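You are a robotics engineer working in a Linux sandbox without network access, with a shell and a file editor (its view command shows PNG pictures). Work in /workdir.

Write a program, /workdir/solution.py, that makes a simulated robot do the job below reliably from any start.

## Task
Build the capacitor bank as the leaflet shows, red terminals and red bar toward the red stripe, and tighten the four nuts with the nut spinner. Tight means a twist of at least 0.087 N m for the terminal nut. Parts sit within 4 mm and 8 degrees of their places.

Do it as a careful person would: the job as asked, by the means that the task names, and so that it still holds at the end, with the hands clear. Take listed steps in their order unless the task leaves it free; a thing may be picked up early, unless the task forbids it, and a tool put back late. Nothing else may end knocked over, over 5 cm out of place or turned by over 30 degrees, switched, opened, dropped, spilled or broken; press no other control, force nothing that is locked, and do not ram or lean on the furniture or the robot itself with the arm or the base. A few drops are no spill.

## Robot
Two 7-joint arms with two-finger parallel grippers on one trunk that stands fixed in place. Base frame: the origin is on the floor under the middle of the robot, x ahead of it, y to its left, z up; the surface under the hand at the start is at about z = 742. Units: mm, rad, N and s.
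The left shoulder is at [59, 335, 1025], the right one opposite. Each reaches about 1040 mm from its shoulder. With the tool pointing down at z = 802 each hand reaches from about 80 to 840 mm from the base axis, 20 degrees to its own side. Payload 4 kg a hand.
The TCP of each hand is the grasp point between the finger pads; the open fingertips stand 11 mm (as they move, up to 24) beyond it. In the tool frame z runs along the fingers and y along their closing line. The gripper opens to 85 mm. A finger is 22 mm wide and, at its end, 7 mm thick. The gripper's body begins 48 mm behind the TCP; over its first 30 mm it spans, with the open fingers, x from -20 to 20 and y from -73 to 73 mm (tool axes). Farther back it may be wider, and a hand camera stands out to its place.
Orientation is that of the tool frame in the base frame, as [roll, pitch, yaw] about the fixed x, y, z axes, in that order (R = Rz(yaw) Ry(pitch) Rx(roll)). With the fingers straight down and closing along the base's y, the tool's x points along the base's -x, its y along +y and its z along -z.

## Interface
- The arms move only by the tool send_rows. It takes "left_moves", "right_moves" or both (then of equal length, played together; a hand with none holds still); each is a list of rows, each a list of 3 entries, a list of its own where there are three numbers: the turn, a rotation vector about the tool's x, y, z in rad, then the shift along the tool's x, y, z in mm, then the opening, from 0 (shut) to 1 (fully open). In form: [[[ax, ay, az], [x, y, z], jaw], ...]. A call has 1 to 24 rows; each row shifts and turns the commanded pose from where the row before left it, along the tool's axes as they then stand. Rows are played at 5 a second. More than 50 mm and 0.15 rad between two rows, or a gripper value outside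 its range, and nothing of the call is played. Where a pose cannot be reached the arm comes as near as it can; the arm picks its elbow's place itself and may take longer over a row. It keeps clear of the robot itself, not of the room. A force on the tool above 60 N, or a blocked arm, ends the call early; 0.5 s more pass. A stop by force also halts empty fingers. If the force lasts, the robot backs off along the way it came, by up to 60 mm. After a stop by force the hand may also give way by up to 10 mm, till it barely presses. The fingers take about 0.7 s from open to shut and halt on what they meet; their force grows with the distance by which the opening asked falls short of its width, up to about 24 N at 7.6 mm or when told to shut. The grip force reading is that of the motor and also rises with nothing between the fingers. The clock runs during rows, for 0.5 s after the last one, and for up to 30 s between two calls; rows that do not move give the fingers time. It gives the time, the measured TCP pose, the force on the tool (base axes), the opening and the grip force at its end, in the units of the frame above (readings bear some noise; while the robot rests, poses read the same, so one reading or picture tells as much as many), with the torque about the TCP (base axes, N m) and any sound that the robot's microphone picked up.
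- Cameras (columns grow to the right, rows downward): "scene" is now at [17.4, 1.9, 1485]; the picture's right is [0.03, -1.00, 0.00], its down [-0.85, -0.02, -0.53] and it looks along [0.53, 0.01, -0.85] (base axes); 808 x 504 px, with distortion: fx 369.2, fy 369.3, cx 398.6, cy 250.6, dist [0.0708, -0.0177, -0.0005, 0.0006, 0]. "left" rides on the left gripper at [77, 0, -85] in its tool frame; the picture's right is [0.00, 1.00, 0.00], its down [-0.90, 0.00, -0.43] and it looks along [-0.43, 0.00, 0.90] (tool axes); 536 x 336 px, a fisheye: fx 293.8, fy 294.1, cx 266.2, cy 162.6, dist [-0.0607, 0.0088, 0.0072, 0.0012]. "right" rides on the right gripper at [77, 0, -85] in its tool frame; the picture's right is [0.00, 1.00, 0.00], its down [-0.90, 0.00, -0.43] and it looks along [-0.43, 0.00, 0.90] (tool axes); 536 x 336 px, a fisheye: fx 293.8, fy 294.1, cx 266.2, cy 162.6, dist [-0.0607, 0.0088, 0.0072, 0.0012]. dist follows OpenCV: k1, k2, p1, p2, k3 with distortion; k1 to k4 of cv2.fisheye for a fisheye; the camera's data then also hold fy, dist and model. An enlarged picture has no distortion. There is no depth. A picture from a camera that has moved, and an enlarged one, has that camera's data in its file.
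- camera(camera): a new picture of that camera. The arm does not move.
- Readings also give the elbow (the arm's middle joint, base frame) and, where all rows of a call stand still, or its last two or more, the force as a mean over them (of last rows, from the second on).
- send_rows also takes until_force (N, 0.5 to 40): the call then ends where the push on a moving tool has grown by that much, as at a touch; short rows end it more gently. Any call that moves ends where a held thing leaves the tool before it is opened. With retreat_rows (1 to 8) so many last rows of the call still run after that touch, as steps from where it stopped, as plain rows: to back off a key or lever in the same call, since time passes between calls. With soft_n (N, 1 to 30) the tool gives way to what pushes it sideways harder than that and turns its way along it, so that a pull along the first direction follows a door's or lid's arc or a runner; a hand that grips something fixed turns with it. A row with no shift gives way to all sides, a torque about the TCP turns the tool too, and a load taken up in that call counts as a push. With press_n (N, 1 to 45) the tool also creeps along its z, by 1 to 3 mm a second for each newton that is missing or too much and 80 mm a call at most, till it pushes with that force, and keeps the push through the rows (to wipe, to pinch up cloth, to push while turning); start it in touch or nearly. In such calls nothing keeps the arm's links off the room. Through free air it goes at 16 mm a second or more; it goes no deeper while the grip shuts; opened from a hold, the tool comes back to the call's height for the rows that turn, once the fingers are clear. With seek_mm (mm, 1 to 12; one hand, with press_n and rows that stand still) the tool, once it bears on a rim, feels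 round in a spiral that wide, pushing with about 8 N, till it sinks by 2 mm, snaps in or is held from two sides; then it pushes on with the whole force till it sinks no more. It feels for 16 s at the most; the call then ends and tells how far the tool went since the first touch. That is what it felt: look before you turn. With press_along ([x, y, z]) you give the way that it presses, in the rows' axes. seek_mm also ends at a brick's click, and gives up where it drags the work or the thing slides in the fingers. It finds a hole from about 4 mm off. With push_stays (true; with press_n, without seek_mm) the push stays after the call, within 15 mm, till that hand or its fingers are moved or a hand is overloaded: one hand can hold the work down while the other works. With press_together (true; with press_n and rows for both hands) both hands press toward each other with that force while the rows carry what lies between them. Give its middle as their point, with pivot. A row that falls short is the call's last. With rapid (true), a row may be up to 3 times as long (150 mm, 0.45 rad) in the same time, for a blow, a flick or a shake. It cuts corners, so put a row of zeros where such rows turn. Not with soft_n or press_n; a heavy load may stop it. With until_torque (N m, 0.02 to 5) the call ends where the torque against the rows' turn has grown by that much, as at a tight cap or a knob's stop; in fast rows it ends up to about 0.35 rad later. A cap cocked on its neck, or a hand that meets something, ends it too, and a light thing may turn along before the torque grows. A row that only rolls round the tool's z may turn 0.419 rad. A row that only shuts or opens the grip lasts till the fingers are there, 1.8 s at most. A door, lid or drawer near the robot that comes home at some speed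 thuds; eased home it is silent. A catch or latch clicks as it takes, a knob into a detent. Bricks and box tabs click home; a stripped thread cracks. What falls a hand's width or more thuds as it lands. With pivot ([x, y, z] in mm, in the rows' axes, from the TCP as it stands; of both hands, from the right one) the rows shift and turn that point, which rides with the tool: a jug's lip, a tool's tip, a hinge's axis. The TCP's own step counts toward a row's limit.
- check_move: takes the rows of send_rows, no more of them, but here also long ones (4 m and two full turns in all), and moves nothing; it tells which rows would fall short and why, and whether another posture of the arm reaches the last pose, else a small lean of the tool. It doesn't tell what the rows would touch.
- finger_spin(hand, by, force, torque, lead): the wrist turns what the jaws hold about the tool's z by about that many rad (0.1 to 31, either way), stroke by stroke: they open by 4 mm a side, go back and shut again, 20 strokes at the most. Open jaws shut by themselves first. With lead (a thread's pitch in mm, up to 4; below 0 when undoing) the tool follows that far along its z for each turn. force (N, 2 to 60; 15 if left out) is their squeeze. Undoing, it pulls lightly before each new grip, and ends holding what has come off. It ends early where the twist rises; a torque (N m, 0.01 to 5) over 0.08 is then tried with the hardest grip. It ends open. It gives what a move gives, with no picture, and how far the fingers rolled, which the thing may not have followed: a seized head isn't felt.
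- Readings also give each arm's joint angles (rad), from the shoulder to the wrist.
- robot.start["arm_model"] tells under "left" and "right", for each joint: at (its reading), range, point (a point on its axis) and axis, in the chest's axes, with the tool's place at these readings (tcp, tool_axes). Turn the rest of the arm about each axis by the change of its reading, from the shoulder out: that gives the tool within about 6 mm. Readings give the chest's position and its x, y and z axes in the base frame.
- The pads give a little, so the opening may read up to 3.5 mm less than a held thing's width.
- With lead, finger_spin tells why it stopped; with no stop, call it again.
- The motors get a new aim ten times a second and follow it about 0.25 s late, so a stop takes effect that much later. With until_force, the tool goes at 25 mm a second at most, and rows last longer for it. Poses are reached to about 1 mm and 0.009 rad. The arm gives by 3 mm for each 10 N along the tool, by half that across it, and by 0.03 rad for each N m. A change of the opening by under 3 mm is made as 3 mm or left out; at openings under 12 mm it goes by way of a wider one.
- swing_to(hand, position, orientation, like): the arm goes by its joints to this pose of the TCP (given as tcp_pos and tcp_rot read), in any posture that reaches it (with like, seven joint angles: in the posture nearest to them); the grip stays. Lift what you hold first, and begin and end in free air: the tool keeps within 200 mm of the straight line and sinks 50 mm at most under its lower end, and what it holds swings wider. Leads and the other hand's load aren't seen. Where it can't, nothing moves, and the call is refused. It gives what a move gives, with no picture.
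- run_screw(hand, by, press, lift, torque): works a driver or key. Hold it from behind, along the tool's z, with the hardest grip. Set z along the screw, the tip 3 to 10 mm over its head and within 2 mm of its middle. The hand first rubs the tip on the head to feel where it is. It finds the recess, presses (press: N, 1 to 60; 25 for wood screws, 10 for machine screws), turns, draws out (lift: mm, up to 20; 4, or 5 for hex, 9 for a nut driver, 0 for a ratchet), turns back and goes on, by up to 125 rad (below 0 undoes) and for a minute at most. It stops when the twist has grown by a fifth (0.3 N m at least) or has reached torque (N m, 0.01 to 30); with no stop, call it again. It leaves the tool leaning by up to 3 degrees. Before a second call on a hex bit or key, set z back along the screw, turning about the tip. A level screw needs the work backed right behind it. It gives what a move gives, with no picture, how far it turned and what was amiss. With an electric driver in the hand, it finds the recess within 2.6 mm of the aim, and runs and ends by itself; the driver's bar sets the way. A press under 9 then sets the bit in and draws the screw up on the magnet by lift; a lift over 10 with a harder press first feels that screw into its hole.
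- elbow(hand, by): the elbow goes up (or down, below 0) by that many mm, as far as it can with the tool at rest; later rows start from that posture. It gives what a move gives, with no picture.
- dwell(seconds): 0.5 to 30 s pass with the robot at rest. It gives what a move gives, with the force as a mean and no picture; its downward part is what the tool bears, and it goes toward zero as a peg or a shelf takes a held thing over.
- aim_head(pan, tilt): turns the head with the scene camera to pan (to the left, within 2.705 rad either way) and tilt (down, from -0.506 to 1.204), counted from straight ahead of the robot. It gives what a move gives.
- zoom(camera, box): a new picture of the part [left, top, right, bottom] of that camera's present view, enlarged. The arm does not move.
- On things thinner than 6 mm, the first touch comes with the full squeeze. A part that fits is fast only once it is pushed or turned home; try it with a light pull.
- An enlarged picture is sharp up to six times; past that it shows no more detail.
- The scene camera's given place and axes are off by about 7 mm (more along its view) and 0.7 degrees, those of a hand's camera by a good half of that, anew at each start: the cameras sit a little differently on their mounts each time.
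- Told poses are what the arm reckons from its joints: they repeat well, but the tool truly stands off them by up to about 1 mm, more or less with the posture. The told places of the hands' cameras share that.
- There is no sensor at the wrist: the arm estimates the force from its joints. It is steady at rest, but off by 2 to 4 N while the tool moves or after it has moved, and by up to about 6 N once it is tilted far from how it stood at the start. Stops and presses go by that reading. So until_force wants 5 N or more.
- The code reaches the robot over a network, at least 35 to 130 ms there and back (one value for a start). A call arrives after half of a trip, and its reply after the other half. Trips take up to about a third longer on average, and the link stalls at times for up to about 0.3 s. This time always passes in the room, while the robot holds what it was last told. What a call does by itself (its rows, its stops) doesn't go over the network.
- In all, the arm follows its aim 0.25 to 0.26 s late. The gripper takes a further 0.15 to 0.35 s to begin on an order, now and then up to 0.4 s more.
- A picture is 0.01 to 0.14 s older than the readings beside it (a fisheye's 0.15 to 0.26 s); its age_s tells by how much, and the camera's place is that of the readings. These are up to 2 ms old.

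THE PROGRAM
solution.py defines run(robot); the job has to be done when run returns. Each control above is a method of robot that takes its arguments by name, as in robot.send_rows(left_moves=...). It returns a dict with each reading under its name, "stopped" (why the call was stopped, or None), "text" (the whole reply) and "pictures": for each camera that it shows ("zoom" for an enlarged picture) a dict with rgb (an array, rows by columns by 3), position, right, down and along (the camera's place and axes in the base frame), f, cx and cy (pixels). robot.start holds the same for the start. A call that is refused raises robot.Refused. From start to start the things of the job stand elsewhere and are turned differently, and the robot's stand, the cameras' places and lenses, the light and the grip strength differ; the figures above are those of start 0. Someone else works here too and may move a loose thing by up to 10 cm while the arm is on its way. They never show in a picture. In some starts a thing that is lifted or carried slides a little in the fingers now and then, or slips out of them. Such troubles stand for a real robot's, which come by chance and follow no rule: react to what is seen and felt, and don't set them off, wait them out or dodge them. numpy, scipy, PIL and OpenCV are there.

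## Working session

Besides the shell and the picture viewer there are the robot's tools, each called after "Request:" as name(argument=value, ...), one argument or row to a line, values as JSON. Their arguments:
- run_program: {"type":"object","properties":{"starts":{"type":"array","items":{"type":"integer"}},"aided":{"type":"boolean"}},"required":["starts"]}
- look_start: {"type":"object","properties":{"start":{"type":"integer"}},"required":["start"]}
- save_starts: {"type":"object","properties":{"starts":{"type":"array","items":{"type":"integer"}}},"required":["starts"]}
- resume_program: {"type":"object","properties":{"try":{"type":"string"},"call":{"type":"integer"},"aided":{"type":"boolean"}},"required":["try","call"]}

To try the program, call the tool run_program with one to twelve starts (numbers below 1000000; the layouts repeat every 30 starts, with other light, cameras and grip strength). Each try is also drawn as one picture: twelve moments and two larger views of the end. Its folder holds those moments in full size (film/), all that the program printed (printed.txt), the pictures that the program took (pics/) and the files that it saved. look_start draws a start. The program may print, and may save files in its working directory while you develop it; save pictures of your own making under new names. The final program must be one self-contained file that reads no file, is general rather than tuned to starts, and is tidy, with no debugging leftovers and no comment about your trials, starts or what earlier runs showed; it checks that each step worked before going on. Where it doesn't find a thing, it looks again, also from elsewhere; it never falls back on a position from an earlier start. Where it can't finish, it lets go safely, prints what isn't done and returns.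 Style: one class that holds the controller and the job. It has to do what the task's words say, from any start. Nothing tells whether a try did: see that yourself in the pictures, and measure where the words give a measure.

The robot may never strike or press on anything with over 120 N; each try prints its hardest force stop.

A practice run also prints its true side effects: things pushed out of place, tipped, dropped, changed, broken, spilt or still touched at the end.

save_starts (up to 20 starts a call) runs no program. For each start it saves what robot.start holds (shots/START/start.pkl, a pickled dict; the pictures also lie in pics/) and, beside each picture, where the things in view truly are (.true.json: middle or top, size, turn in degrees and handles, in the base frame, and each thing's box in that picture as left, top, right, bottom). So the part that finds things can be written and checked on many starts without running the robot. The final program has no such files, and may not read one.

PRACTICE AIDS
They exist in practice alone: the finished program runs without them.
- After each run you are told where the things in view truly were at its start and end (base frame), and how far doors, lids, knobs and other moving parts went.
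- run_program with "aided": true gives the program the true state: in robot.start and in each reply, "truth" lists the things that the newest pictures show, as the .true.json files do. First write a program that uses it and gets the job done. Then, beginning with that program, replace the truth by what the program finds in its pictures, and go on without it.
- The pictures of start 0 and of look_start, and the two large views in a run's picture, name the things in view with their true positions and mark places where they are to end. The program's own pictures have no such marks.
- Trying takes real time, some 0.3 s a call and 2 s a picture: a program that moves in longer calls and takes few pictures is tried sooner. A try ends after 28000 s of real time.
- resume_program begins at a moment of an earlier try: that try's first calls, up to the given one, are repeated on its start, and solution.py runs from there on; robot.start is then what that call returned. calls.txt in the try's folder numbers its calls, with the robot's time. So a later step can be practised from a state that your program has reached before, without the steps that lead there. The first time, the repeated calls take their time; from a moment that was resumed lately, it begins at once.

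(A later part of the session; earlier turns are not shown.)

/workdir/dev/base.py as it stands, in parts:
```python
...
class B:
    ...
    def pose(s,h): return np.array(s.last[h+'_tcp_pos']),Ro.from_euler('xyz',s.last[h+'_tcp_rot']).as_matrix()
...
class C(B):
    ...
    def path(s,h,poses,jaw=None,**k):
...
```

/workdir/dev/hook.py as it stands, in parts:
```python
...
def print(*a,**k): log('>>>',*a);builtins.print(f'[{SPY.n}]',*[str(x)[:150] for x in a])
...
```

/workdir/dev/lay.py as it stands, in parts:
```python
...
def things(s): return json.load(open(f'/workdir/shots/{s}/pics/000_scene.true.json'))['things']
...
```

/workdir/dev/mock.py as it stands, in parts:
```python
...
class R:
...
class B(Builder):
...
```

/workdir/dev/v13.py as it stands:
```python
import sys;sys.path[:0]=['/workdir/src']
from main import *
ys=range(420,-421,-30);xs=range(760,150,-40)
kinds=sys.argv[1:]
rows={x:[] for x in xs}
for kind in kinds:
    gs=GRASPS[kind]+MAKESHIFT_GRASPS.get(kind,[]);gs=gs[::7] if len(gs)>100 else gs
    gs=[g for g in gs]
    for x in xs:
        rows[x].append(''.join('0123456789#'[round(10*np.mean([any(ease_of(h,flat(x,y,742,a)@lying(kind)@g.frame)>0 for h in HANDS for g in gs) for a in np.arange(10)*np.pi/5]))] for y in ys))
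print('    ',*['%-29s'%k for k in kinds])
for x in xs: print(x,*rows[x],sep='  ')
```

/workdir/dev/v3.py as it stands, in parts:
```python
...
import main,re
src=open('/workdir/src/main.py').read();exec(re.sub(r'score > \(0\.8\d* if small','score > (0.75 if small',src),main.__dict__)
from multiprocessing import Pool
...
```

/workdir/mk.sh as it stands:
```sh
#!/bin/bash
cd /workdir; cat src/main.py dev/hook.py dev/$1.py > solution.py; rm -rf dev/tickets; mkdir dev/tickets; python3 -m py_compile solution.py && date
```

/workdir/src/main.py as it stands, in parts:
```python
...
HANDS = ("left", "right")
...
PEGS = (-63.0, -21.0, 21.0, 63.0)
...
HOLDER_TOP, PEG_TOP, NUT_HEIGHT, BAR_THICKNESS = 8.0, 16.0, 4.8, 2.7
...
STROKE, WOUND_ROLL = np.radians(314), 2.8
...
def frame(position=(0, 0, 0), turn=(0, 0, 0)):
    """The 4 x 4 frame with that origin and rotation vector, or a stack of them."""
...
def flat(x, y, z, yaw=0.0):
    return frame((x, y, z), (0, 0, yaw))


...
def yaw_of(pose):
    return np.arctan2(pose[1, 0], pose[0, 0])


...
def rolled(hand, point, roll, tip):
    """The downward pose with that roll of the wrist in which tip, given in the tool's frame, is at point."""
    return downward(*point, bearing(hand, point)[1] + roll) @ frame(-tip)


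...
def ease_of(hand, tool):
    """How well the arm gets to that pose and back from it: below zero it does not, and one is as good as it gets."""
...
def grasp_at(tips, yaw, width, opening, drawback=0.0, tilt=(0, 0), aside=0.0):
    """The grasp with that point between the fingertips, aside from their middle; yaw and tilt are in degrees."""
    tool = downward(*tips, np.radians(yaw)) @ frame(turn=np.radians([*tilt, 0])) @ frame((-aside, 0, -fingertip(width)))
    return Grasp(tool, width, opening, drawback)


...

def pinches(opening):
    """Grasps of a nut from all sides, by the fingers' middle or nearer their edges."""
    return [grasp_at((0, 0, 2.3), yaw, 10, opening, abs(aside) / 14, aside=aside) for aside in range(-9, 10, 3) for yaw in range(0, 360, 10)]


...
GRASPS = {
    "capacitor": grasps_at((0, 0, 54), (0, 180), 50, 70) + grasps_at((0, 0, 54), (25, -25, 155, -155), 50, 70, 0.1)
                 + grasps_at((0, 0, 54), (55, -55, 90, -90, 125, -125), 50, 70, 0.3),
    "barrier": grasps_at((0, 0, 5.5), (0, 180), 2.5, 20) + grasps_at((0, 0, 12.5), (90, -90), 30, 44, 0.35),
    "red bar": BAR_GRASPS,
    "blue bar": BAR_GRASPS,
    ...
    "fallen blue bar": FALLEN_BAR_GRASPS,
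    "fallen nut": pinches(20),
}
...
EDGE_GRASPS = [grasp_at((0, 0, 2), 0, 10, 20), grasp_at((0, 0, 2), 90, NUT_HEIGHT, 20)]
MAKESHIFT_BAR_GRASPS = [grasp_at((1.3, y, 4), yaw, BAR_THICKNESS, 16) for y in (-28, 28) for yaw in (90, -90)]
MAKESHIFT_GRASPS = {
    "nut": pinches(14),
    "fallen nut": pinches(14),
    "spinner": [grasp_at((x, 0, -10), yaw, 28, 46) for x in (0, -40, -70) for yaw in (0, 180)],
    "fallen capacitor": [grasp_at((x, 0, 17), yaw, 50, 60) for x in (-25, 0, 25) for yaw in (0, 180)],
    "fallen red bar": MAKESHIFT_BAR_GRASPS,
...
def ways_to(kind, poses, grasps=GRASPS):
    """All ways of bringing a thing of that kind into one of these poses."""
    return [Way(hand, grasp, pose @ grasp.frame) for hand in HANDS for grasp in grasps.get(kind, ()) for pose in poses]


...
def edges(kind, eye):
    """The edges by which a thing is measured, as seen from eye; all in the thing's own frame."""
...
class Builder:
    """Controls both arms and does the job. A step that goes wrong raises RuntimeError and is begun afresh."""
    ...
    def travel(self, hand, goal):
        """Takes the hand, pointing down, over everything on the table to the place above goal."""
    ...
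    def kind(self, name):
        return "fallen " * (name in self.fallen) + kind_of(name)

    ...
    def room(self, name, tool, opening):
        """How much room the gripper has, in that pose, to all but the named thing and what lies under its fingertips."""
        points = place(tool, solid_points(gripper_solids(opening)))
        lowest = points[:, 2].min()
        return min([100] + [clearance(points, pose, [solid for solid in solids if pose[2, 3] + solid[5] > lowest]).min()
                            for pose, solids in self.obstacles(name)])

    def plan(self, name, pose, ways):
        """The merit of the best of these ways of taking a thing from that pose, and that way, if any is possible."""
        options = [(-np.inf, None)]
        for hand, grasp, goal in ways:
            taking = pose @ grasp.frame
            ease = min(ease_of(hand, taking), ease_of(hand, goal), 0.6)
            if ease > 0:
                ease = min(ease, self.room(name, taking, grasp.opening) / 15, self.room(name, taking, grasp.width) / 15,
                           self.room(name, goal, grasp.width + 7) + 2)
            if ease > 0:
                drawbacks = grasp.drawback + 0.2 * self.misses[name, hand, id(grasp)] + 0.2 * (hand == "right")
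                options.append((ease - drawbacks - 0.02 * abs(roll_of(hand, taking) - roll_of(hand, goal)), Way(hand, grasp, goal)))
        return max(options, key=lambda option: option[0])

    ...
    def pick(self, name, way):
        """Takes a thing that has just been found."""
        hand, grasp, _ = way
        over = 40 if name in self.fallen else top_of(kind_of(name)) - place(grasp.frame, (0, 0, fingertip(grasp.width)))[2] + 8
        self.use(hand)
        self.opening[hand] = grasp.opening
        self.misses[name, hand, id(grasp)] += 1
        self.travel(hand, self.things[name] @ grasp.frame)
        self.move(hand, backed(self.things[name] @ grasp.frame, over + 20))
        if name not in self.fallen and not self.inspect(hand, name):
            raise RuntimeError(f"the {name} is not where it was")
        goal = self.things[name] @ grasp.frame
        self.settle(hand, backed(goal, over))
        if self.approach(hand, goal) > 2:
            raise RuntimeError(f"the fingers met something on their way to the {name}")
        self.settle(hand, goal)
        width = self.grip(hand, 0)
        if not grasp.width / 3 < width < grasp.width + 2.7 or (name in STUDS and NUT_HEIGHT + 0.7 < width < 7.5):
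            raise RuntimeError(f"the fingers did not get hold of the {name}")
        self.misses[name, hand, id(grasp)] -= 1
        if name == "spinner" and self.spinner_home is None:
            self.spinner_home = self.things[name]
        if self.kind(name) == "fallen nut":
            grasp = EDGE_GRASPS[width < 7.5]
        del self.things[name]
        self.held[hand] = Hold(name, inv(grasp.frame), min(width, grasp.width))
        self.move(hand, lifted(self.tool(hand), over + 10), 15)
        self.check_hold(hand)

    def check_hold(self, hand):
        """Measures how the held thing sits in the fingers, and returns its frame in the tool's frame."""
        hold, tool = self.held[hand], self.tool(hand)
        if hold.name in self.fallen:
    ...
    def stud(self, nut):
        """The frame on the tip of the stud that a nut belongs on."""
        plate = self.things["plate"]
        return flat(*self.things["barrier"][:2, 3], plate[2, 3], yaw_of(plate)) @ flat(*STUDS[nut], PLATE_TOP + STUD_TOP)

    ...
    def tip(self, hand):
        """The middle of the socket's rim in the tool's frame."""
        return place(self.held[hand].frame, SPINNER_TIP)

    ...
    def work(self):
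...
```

View /workdir/runs/027_start241/film.png

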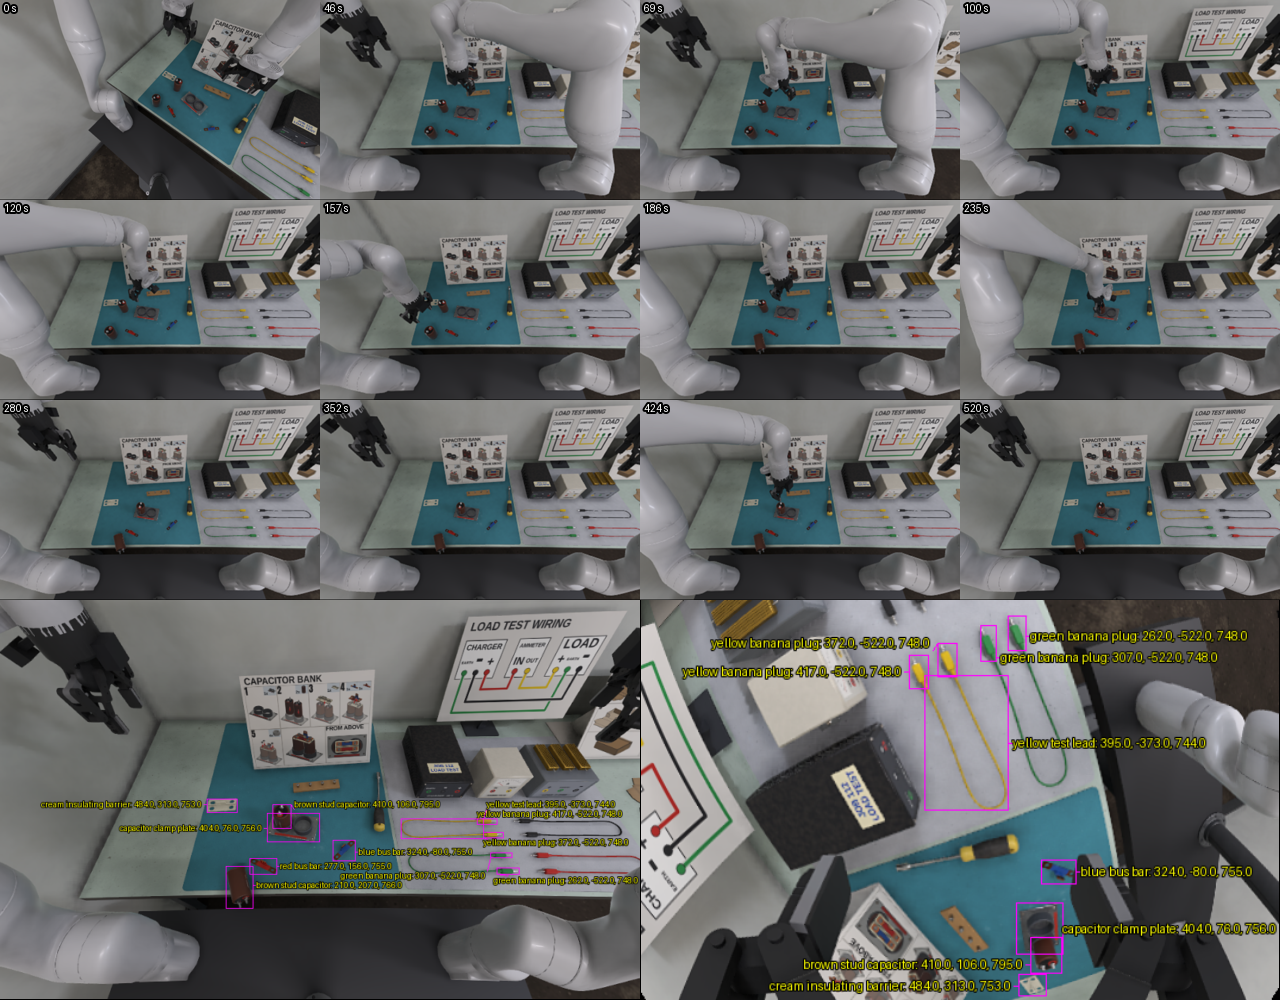

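```bash
cd /workdir && cp src/main.py dev/main_v7.py && python3 - <<'E'
s=open('src/main.py').read()
def rep(a,b):
    global s
    assert s.count(a)==1,a
    s=s.replace(a,b)
rep('''def pinches(opening):
    """Grasps of a nut from all sides, by the fingers' middle or nearer their edges."""
    return [grasp_at((0, 0, 2.3), yaw, 10, opening, abs(aside) / 14, aside=aside) for aside in range(-9, 10, 3) for yaw in range(0, 360, 10)]
''','''def pinches(opening, height):
    """Grasps of a nut from all sides, by the fingers' middle or nearer their edges, with their tips at that height."""
    return [grasp_at((0, 0, height), yaw, 10, opening, abs(aside) / 14 + height / 10, aside=aside)
            for aside in range(-9, 10, 3) for yaw in range(0, 360, 10)]
''')
rep('"fallen nut": pinches(20),','"fallen nut": pinches(20, 2.3),')
rep('''MAKESHIFT_BAR_GRASPS = [grasp_at((1.3, y, 4), yaw, BAR_THICKNESS, 16) for y in (-28, 28) for yaw in (90, -90)]
MAKESHIFT_GRASPS = {
    "nut": pinches(14),
    "fallen nut": pinches(14),''','''MAKESHIFT_BAR_GRASPS = [grasp_at((1.3, y, 4 + abs(lean) / 8), yaw, BAR_THICKNESS, 16, abs(lean) / 50, (0, lean))
                        for y in (-28, 28) for yaw in (90, -90) for lean in (0, 18, -18)]
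MAKESHIFT_GRASPS = {
    "nut": pinches(14, 1.1) + pinches(14, 2.3),
    "fallen nut": pinches(14, 2.3),''')
rep('''    "fallen capacitor": [grasp_at((x, 0, 17), yaw, 50, 60) for x in (-25, 0, 25) for yaw in (0, 180)],''',
'''    "fallen capacitor": [grasp_at((x, 0, 17), yaw, 50, 60, norm(tilt) / 50, tilt) for x in (-25, 0, 25) for yaw in (0, 180)
                         for tilt in ((0, 0), (0, 20), (0, -20), (15, 0), (-15, 0))],''')
rep('''                ease = min(ease, self.room(name, taking, grasp.opening) / 15, self.room(name, taking, grasp.width) / 15,
                           self.room(name, goal, grasp.width + 7) + 2)
''','''                ease = min(ease, self.room(name, taking, grasp.opening) / 15)
            if ease > 0:
                ease = min(ease, self.room(name, taking, max(grasp.width - 3, 0)) / 15, self.room(name, goal, grasp.width + 7) + 2)
''')
rep('NUT_HEIGHT + 0.7 < width < 7.5','NUT_HEIGHT + 0.7 < width < 8.9')
rep('''            self.check_hold(hand)
            start = rolled(hand, np.r_[self.things[nut][:2, 3], self.stud(nut)[2, 3] + 4], WOUND_ROLL, self.tip(hand))
            self.travel(hand, start)
            for height in (15, 10, 6, 3):
''','''            over_nut = np.r_[self.things[nut][:2, 3], self.stud(nut)[2, 3] + 4]
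            self.travel(hand, rolled(hand, over_nut, WOUND_ROLL, self.tip(hand)))
            self.check_hold(hand)
            start = rolled(hand, over_nut, WOUND_ROLL, self.tip(hand))
            for height in (15, 10, 6, 3):
''')
open('src/main.py','w').write(s)
E
python3 dev/v13.py "fallen capacitor" "fallen red bar" | tail -6 &
cat > dev/v14.py <<'E'
import sys,time;sys.path[:0]=['/workdir/src','/workdir/dev']
from main import *
b=Builder.__new__(Builder);b.fallen=set();b.misses=Counter();H=flat(549,-9,742,np.radians(-102));b.things={'holder':H}
for x,y in((-21,11),(-21,-11),(-31,0),(-10,3),(0,0),(-28,8)):
  for fallen in(0,1):
    P=H@flat(x,y,8,.2);b.things['nut 1']=P;b.fallen={'nut 1'} if fallen else set();t=time.time()
    for G in(GRASPS,MAKESHIFT_GRASPS):
        m,w=b.plan('nut 1',P,ways_to(b.kind('nut 1'),[P],G))
        if w: break
    print(x,y,fallen,G is GRASPS,round(m,2),w and (w.hand,inv(w.grasp.frame)[:3,3].round(1),round(np.degrees(yaw_of(w.grasp.frame)))),round(time.time()-t,1))
for x in PEGS:
    P=H@flat(x,0,PEG_TOP);b.fallen=set();print(b.plan('nut 1',P,ways_to('nut',[P]))[0])
E
python3 dev/v14.py; wait
```

```text
360  #############################  #############################
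320  #############################  #############################
280  #############################  #############################
240  #############################  ##99#####################99##
200  #8768###################8678#  86666699###############866668
160  6521367################831256  42000466###############600024
-21 11 0 False -0.3 ('left', array([-3. , -0. , 25.1]), 80) 2.7
-21 11 1 True -0.42 ('left', array([-3. , -0. , 26.3]), 80) 1.5
-21 -11 0 False -0.3 ('left', array([ 3. , -0. , 25.1]), 80) 2.6
-21 -11 1 True -0.42 ('left', array([ 3. , -0. , 26.3]), 80) 1.4
-31 0 0 False -0.41 ('left', array([-6. , -0. , 25.1]), 170) 2.3
-31 0 1 True -0.53 ('left', array([-6. , -0. , 26.3]), 170) 1.4
-10 3 0 False -0.3 ('left', array([-3. , -0. , 25.1]), 0) 2.5
-10 3 1 True -0.42 ('left', array([-3. , -0. , 26.3]), 0) 1.4
0 0 0 True 0.24 ('left', array([-1.7, -0. , 25.1]), 150) 0.1
0 0 1 True 0.2 ('left', array([ 0. , -0. , 26.3]), 170) 1.3
-28 8 0 False -0.3 ('left', array([-3. , -0. , 25.1]), 120) 2.3
-28 8 1 True -0.42 ('left', array([-3. , -0. , 26.3]), 120) 1.4
0.6
0.6
0.6
0.6
```

```bash
cd /workdir/dev && (timeout 560 python3 -u mock.py 0.03 0 2 3 > /tmp/m1.txt 2>&1 & timeout 560 python3 -u mock.py 0.05 1 7 9 > /tmp/m2.txt 2>&1; wait); cut -c1-260 /tmp/m1.txt /tmp/m2.txt; cd ..; ./mk.sh x7
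```

```text
--- 2
Tightened nut 1 with 0.23 N m.
Tightened nut 2 with 0.25 N m.
Tightened nut 3 with 0.24 N m.
Tightened nut 4 with 0.27 N m.
calls 1001 t 1989 on 9 gaps [-0.2, -0.18, -0.18, -0.18] spinner 0 caps [-2, -1] {'pictures': 223, 'slip': 3}
--- 3
Tightened nut 1 with 0.33 N m.
Tightened nut 2 with 0.33 N m.
Tightened nut 3 with 0.35 N m.
Tightened nut 4 with 0.31 N m.
Trouble: the capacitor 1 stands turned in its ring
Trouble: the capacitor 2 stands turned in its ring
calls 1144 t 2245 on 9 gaps [-0.23, -0.25, -0.22, -0.25] spinner 0 caps [-4, -3] {'pictures': 248, 'slip': 2}
--- 7
Trouble: neither hand can get at the capacitor 2
Trouble: neither hand can get at the capacitor 2
Trouble: neither hand can get at the capacitor 2
Trouble: neither hand can get at the capacitor 2
Trouble: neither hand can get at the capacitor 2
Trouble: neither hand can get at the capacitor 2
Not done: mounting the capacitor 2; mounting the barrier; mounting the red bar; mounting the blue bar; starting nut 1; starting nut 2; starting nut 3; starting nut 4; straightening the capacitor 1; straightening the capacitor 2; tightening nut 1; tightening nu
calls 243 t 454 on 1 gaps [] spinner 0 caps [0, 8] {'pictures': 58, 'slip': 4}
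--- 9
Tightened nut 1 with 0.22 N m.
Tightened nut 2 with 0.22 N m.
Tightened nut 3 with 0.28 N m.
Tightened nut 4 with 0.24 N m.
calls 995 t 2020 on 9 gaps [-0.18, -0.19, -0.18, -0.18] spinner 0 caps [-4, -1] {'pictures': 217, 'slip': 3}
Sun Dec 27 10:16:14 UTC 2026
```

```bash
cd /workdir/dev && cat > v15.py <<'E'
import mock,sys
from mock import *
seed=7
r=R(seed%15,seed,.05,1);mock.r=r;b=B(r);main.print=lambda *a:None
try: b.work()
except Exception as e: print(e)
for o in r.o: print(o.k,o.pose[:3,3].round(),round(np.degrees(yaw_of(o.pose))))
n='capacitor 2';P=b.things[n];k=b.kind(n);print(k,P[:3,3])
for g in GRASPS[k]+MAKESHIFT_GRASPS.get(k,[]):
    T=P@g.frame;print(g.frame[:3,3].round(),round(max(ease_of(h,T) for h in HANDS),1),round(b.room(n,T,g.opening),1),end=' | ')
E
python3 v15.py
```

```text
plate [369. 132. 742.] 40
capacitor [345. 112. 747.] 40
capacitor [294. 161. 742.] 48
barrier [ 553. -172.  742.] -150
red bar [ 407. -160.  742.] -137
blue bar [ 334. -137.  742.] -150
spinner [ 497. -292.  755.] -2
holder [606. -16. 742.] -64
leaflet [701. -83. 742.] -86
nut [578.  41. 758.] -62
nut [597.   3. 758.] -142
nut [615. -35. 758.] -150
nut [634. -73. 758.] 97
capacitor [345.25663526 112.06880257 747.        ]
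[ 0.  0. 75.] 1 10.5 | [-0. -0. 75.] 1 10.5 | [-4.  0. 75.] 1 10.5 | [ 4. -0. 75.] 1 10.5 | [ 4.  0. 75.] 1 10.5 | [-4. -0. 75.] 1 10.5 | [-0.  0. 75.] 1 10.5 | [ 0.  0. 75.] 1 10.5 | [-0. -0. 75.] 1 10.5 | [ 0. -0. 75.] 1 10.5 | [-3. -2. 75.] 1 10.5 | [-3.  2. 75.] 1 10.5 | [ 3. -2. 75.] 1 10.5 | [ 3.  2. 75.] 1 10.5 | [ 3.  2. 75.] 1 10.5 | [ 3. -2. 75.] 1 10.5 | [-3.  2. 75.] 1 10.5 | [-3. -2. 75.] 1 10.5 | [-0.  0. 75.] 1 10.5 | [ 0.  0. 75.] 1 10.5 | [-0.  0. 75.] 1 10.5 | [ 0.  0. 75.] 1 10.5 | [-0. -0. 75.] 1 10.5 | [ 0. -0. 75.] 1 10.5 | [-2. -3. 75.] 1 10.5 | [-2.  3. 75.] 1 10.5 | [-0. -4. 75.] 1 10.5 | [ 0.  4. 75.] 1 10.5 | [ 2. -3. 75.] 1 10.5 | [ 2.  3. 75.] 1 10.5 | [ 2.  3. 75.] 1 10.5 | [ 2. -3. 75.] 1 10.5 | [-0.  4. 75.] 1 10.5 | [ 0. -4. 75.] 1 10.5 | [-2.  3. 75.] 1 10.5 | [-2. -3. 75.] 1 10.5 | 
```

```bash
cd /workdir && cat mk.sh && ./mk.sh x7 && ls runs | tail -5 && wc -l solution.py src/main.py
```

```text
#!/bin/bash
cd /workdir; cat src/main.py dev/hook.py dev/$1.py > solution.py; rm -rf dev/tickets; mkdir dev/tickets; python3 -m py_compile solution.py && date
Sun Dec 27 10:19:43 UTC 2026
027_start247
027_start248
027_start249
027_start250
027_start251
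  1797 solution.py
  1643 src/main.py
  3440 total
```

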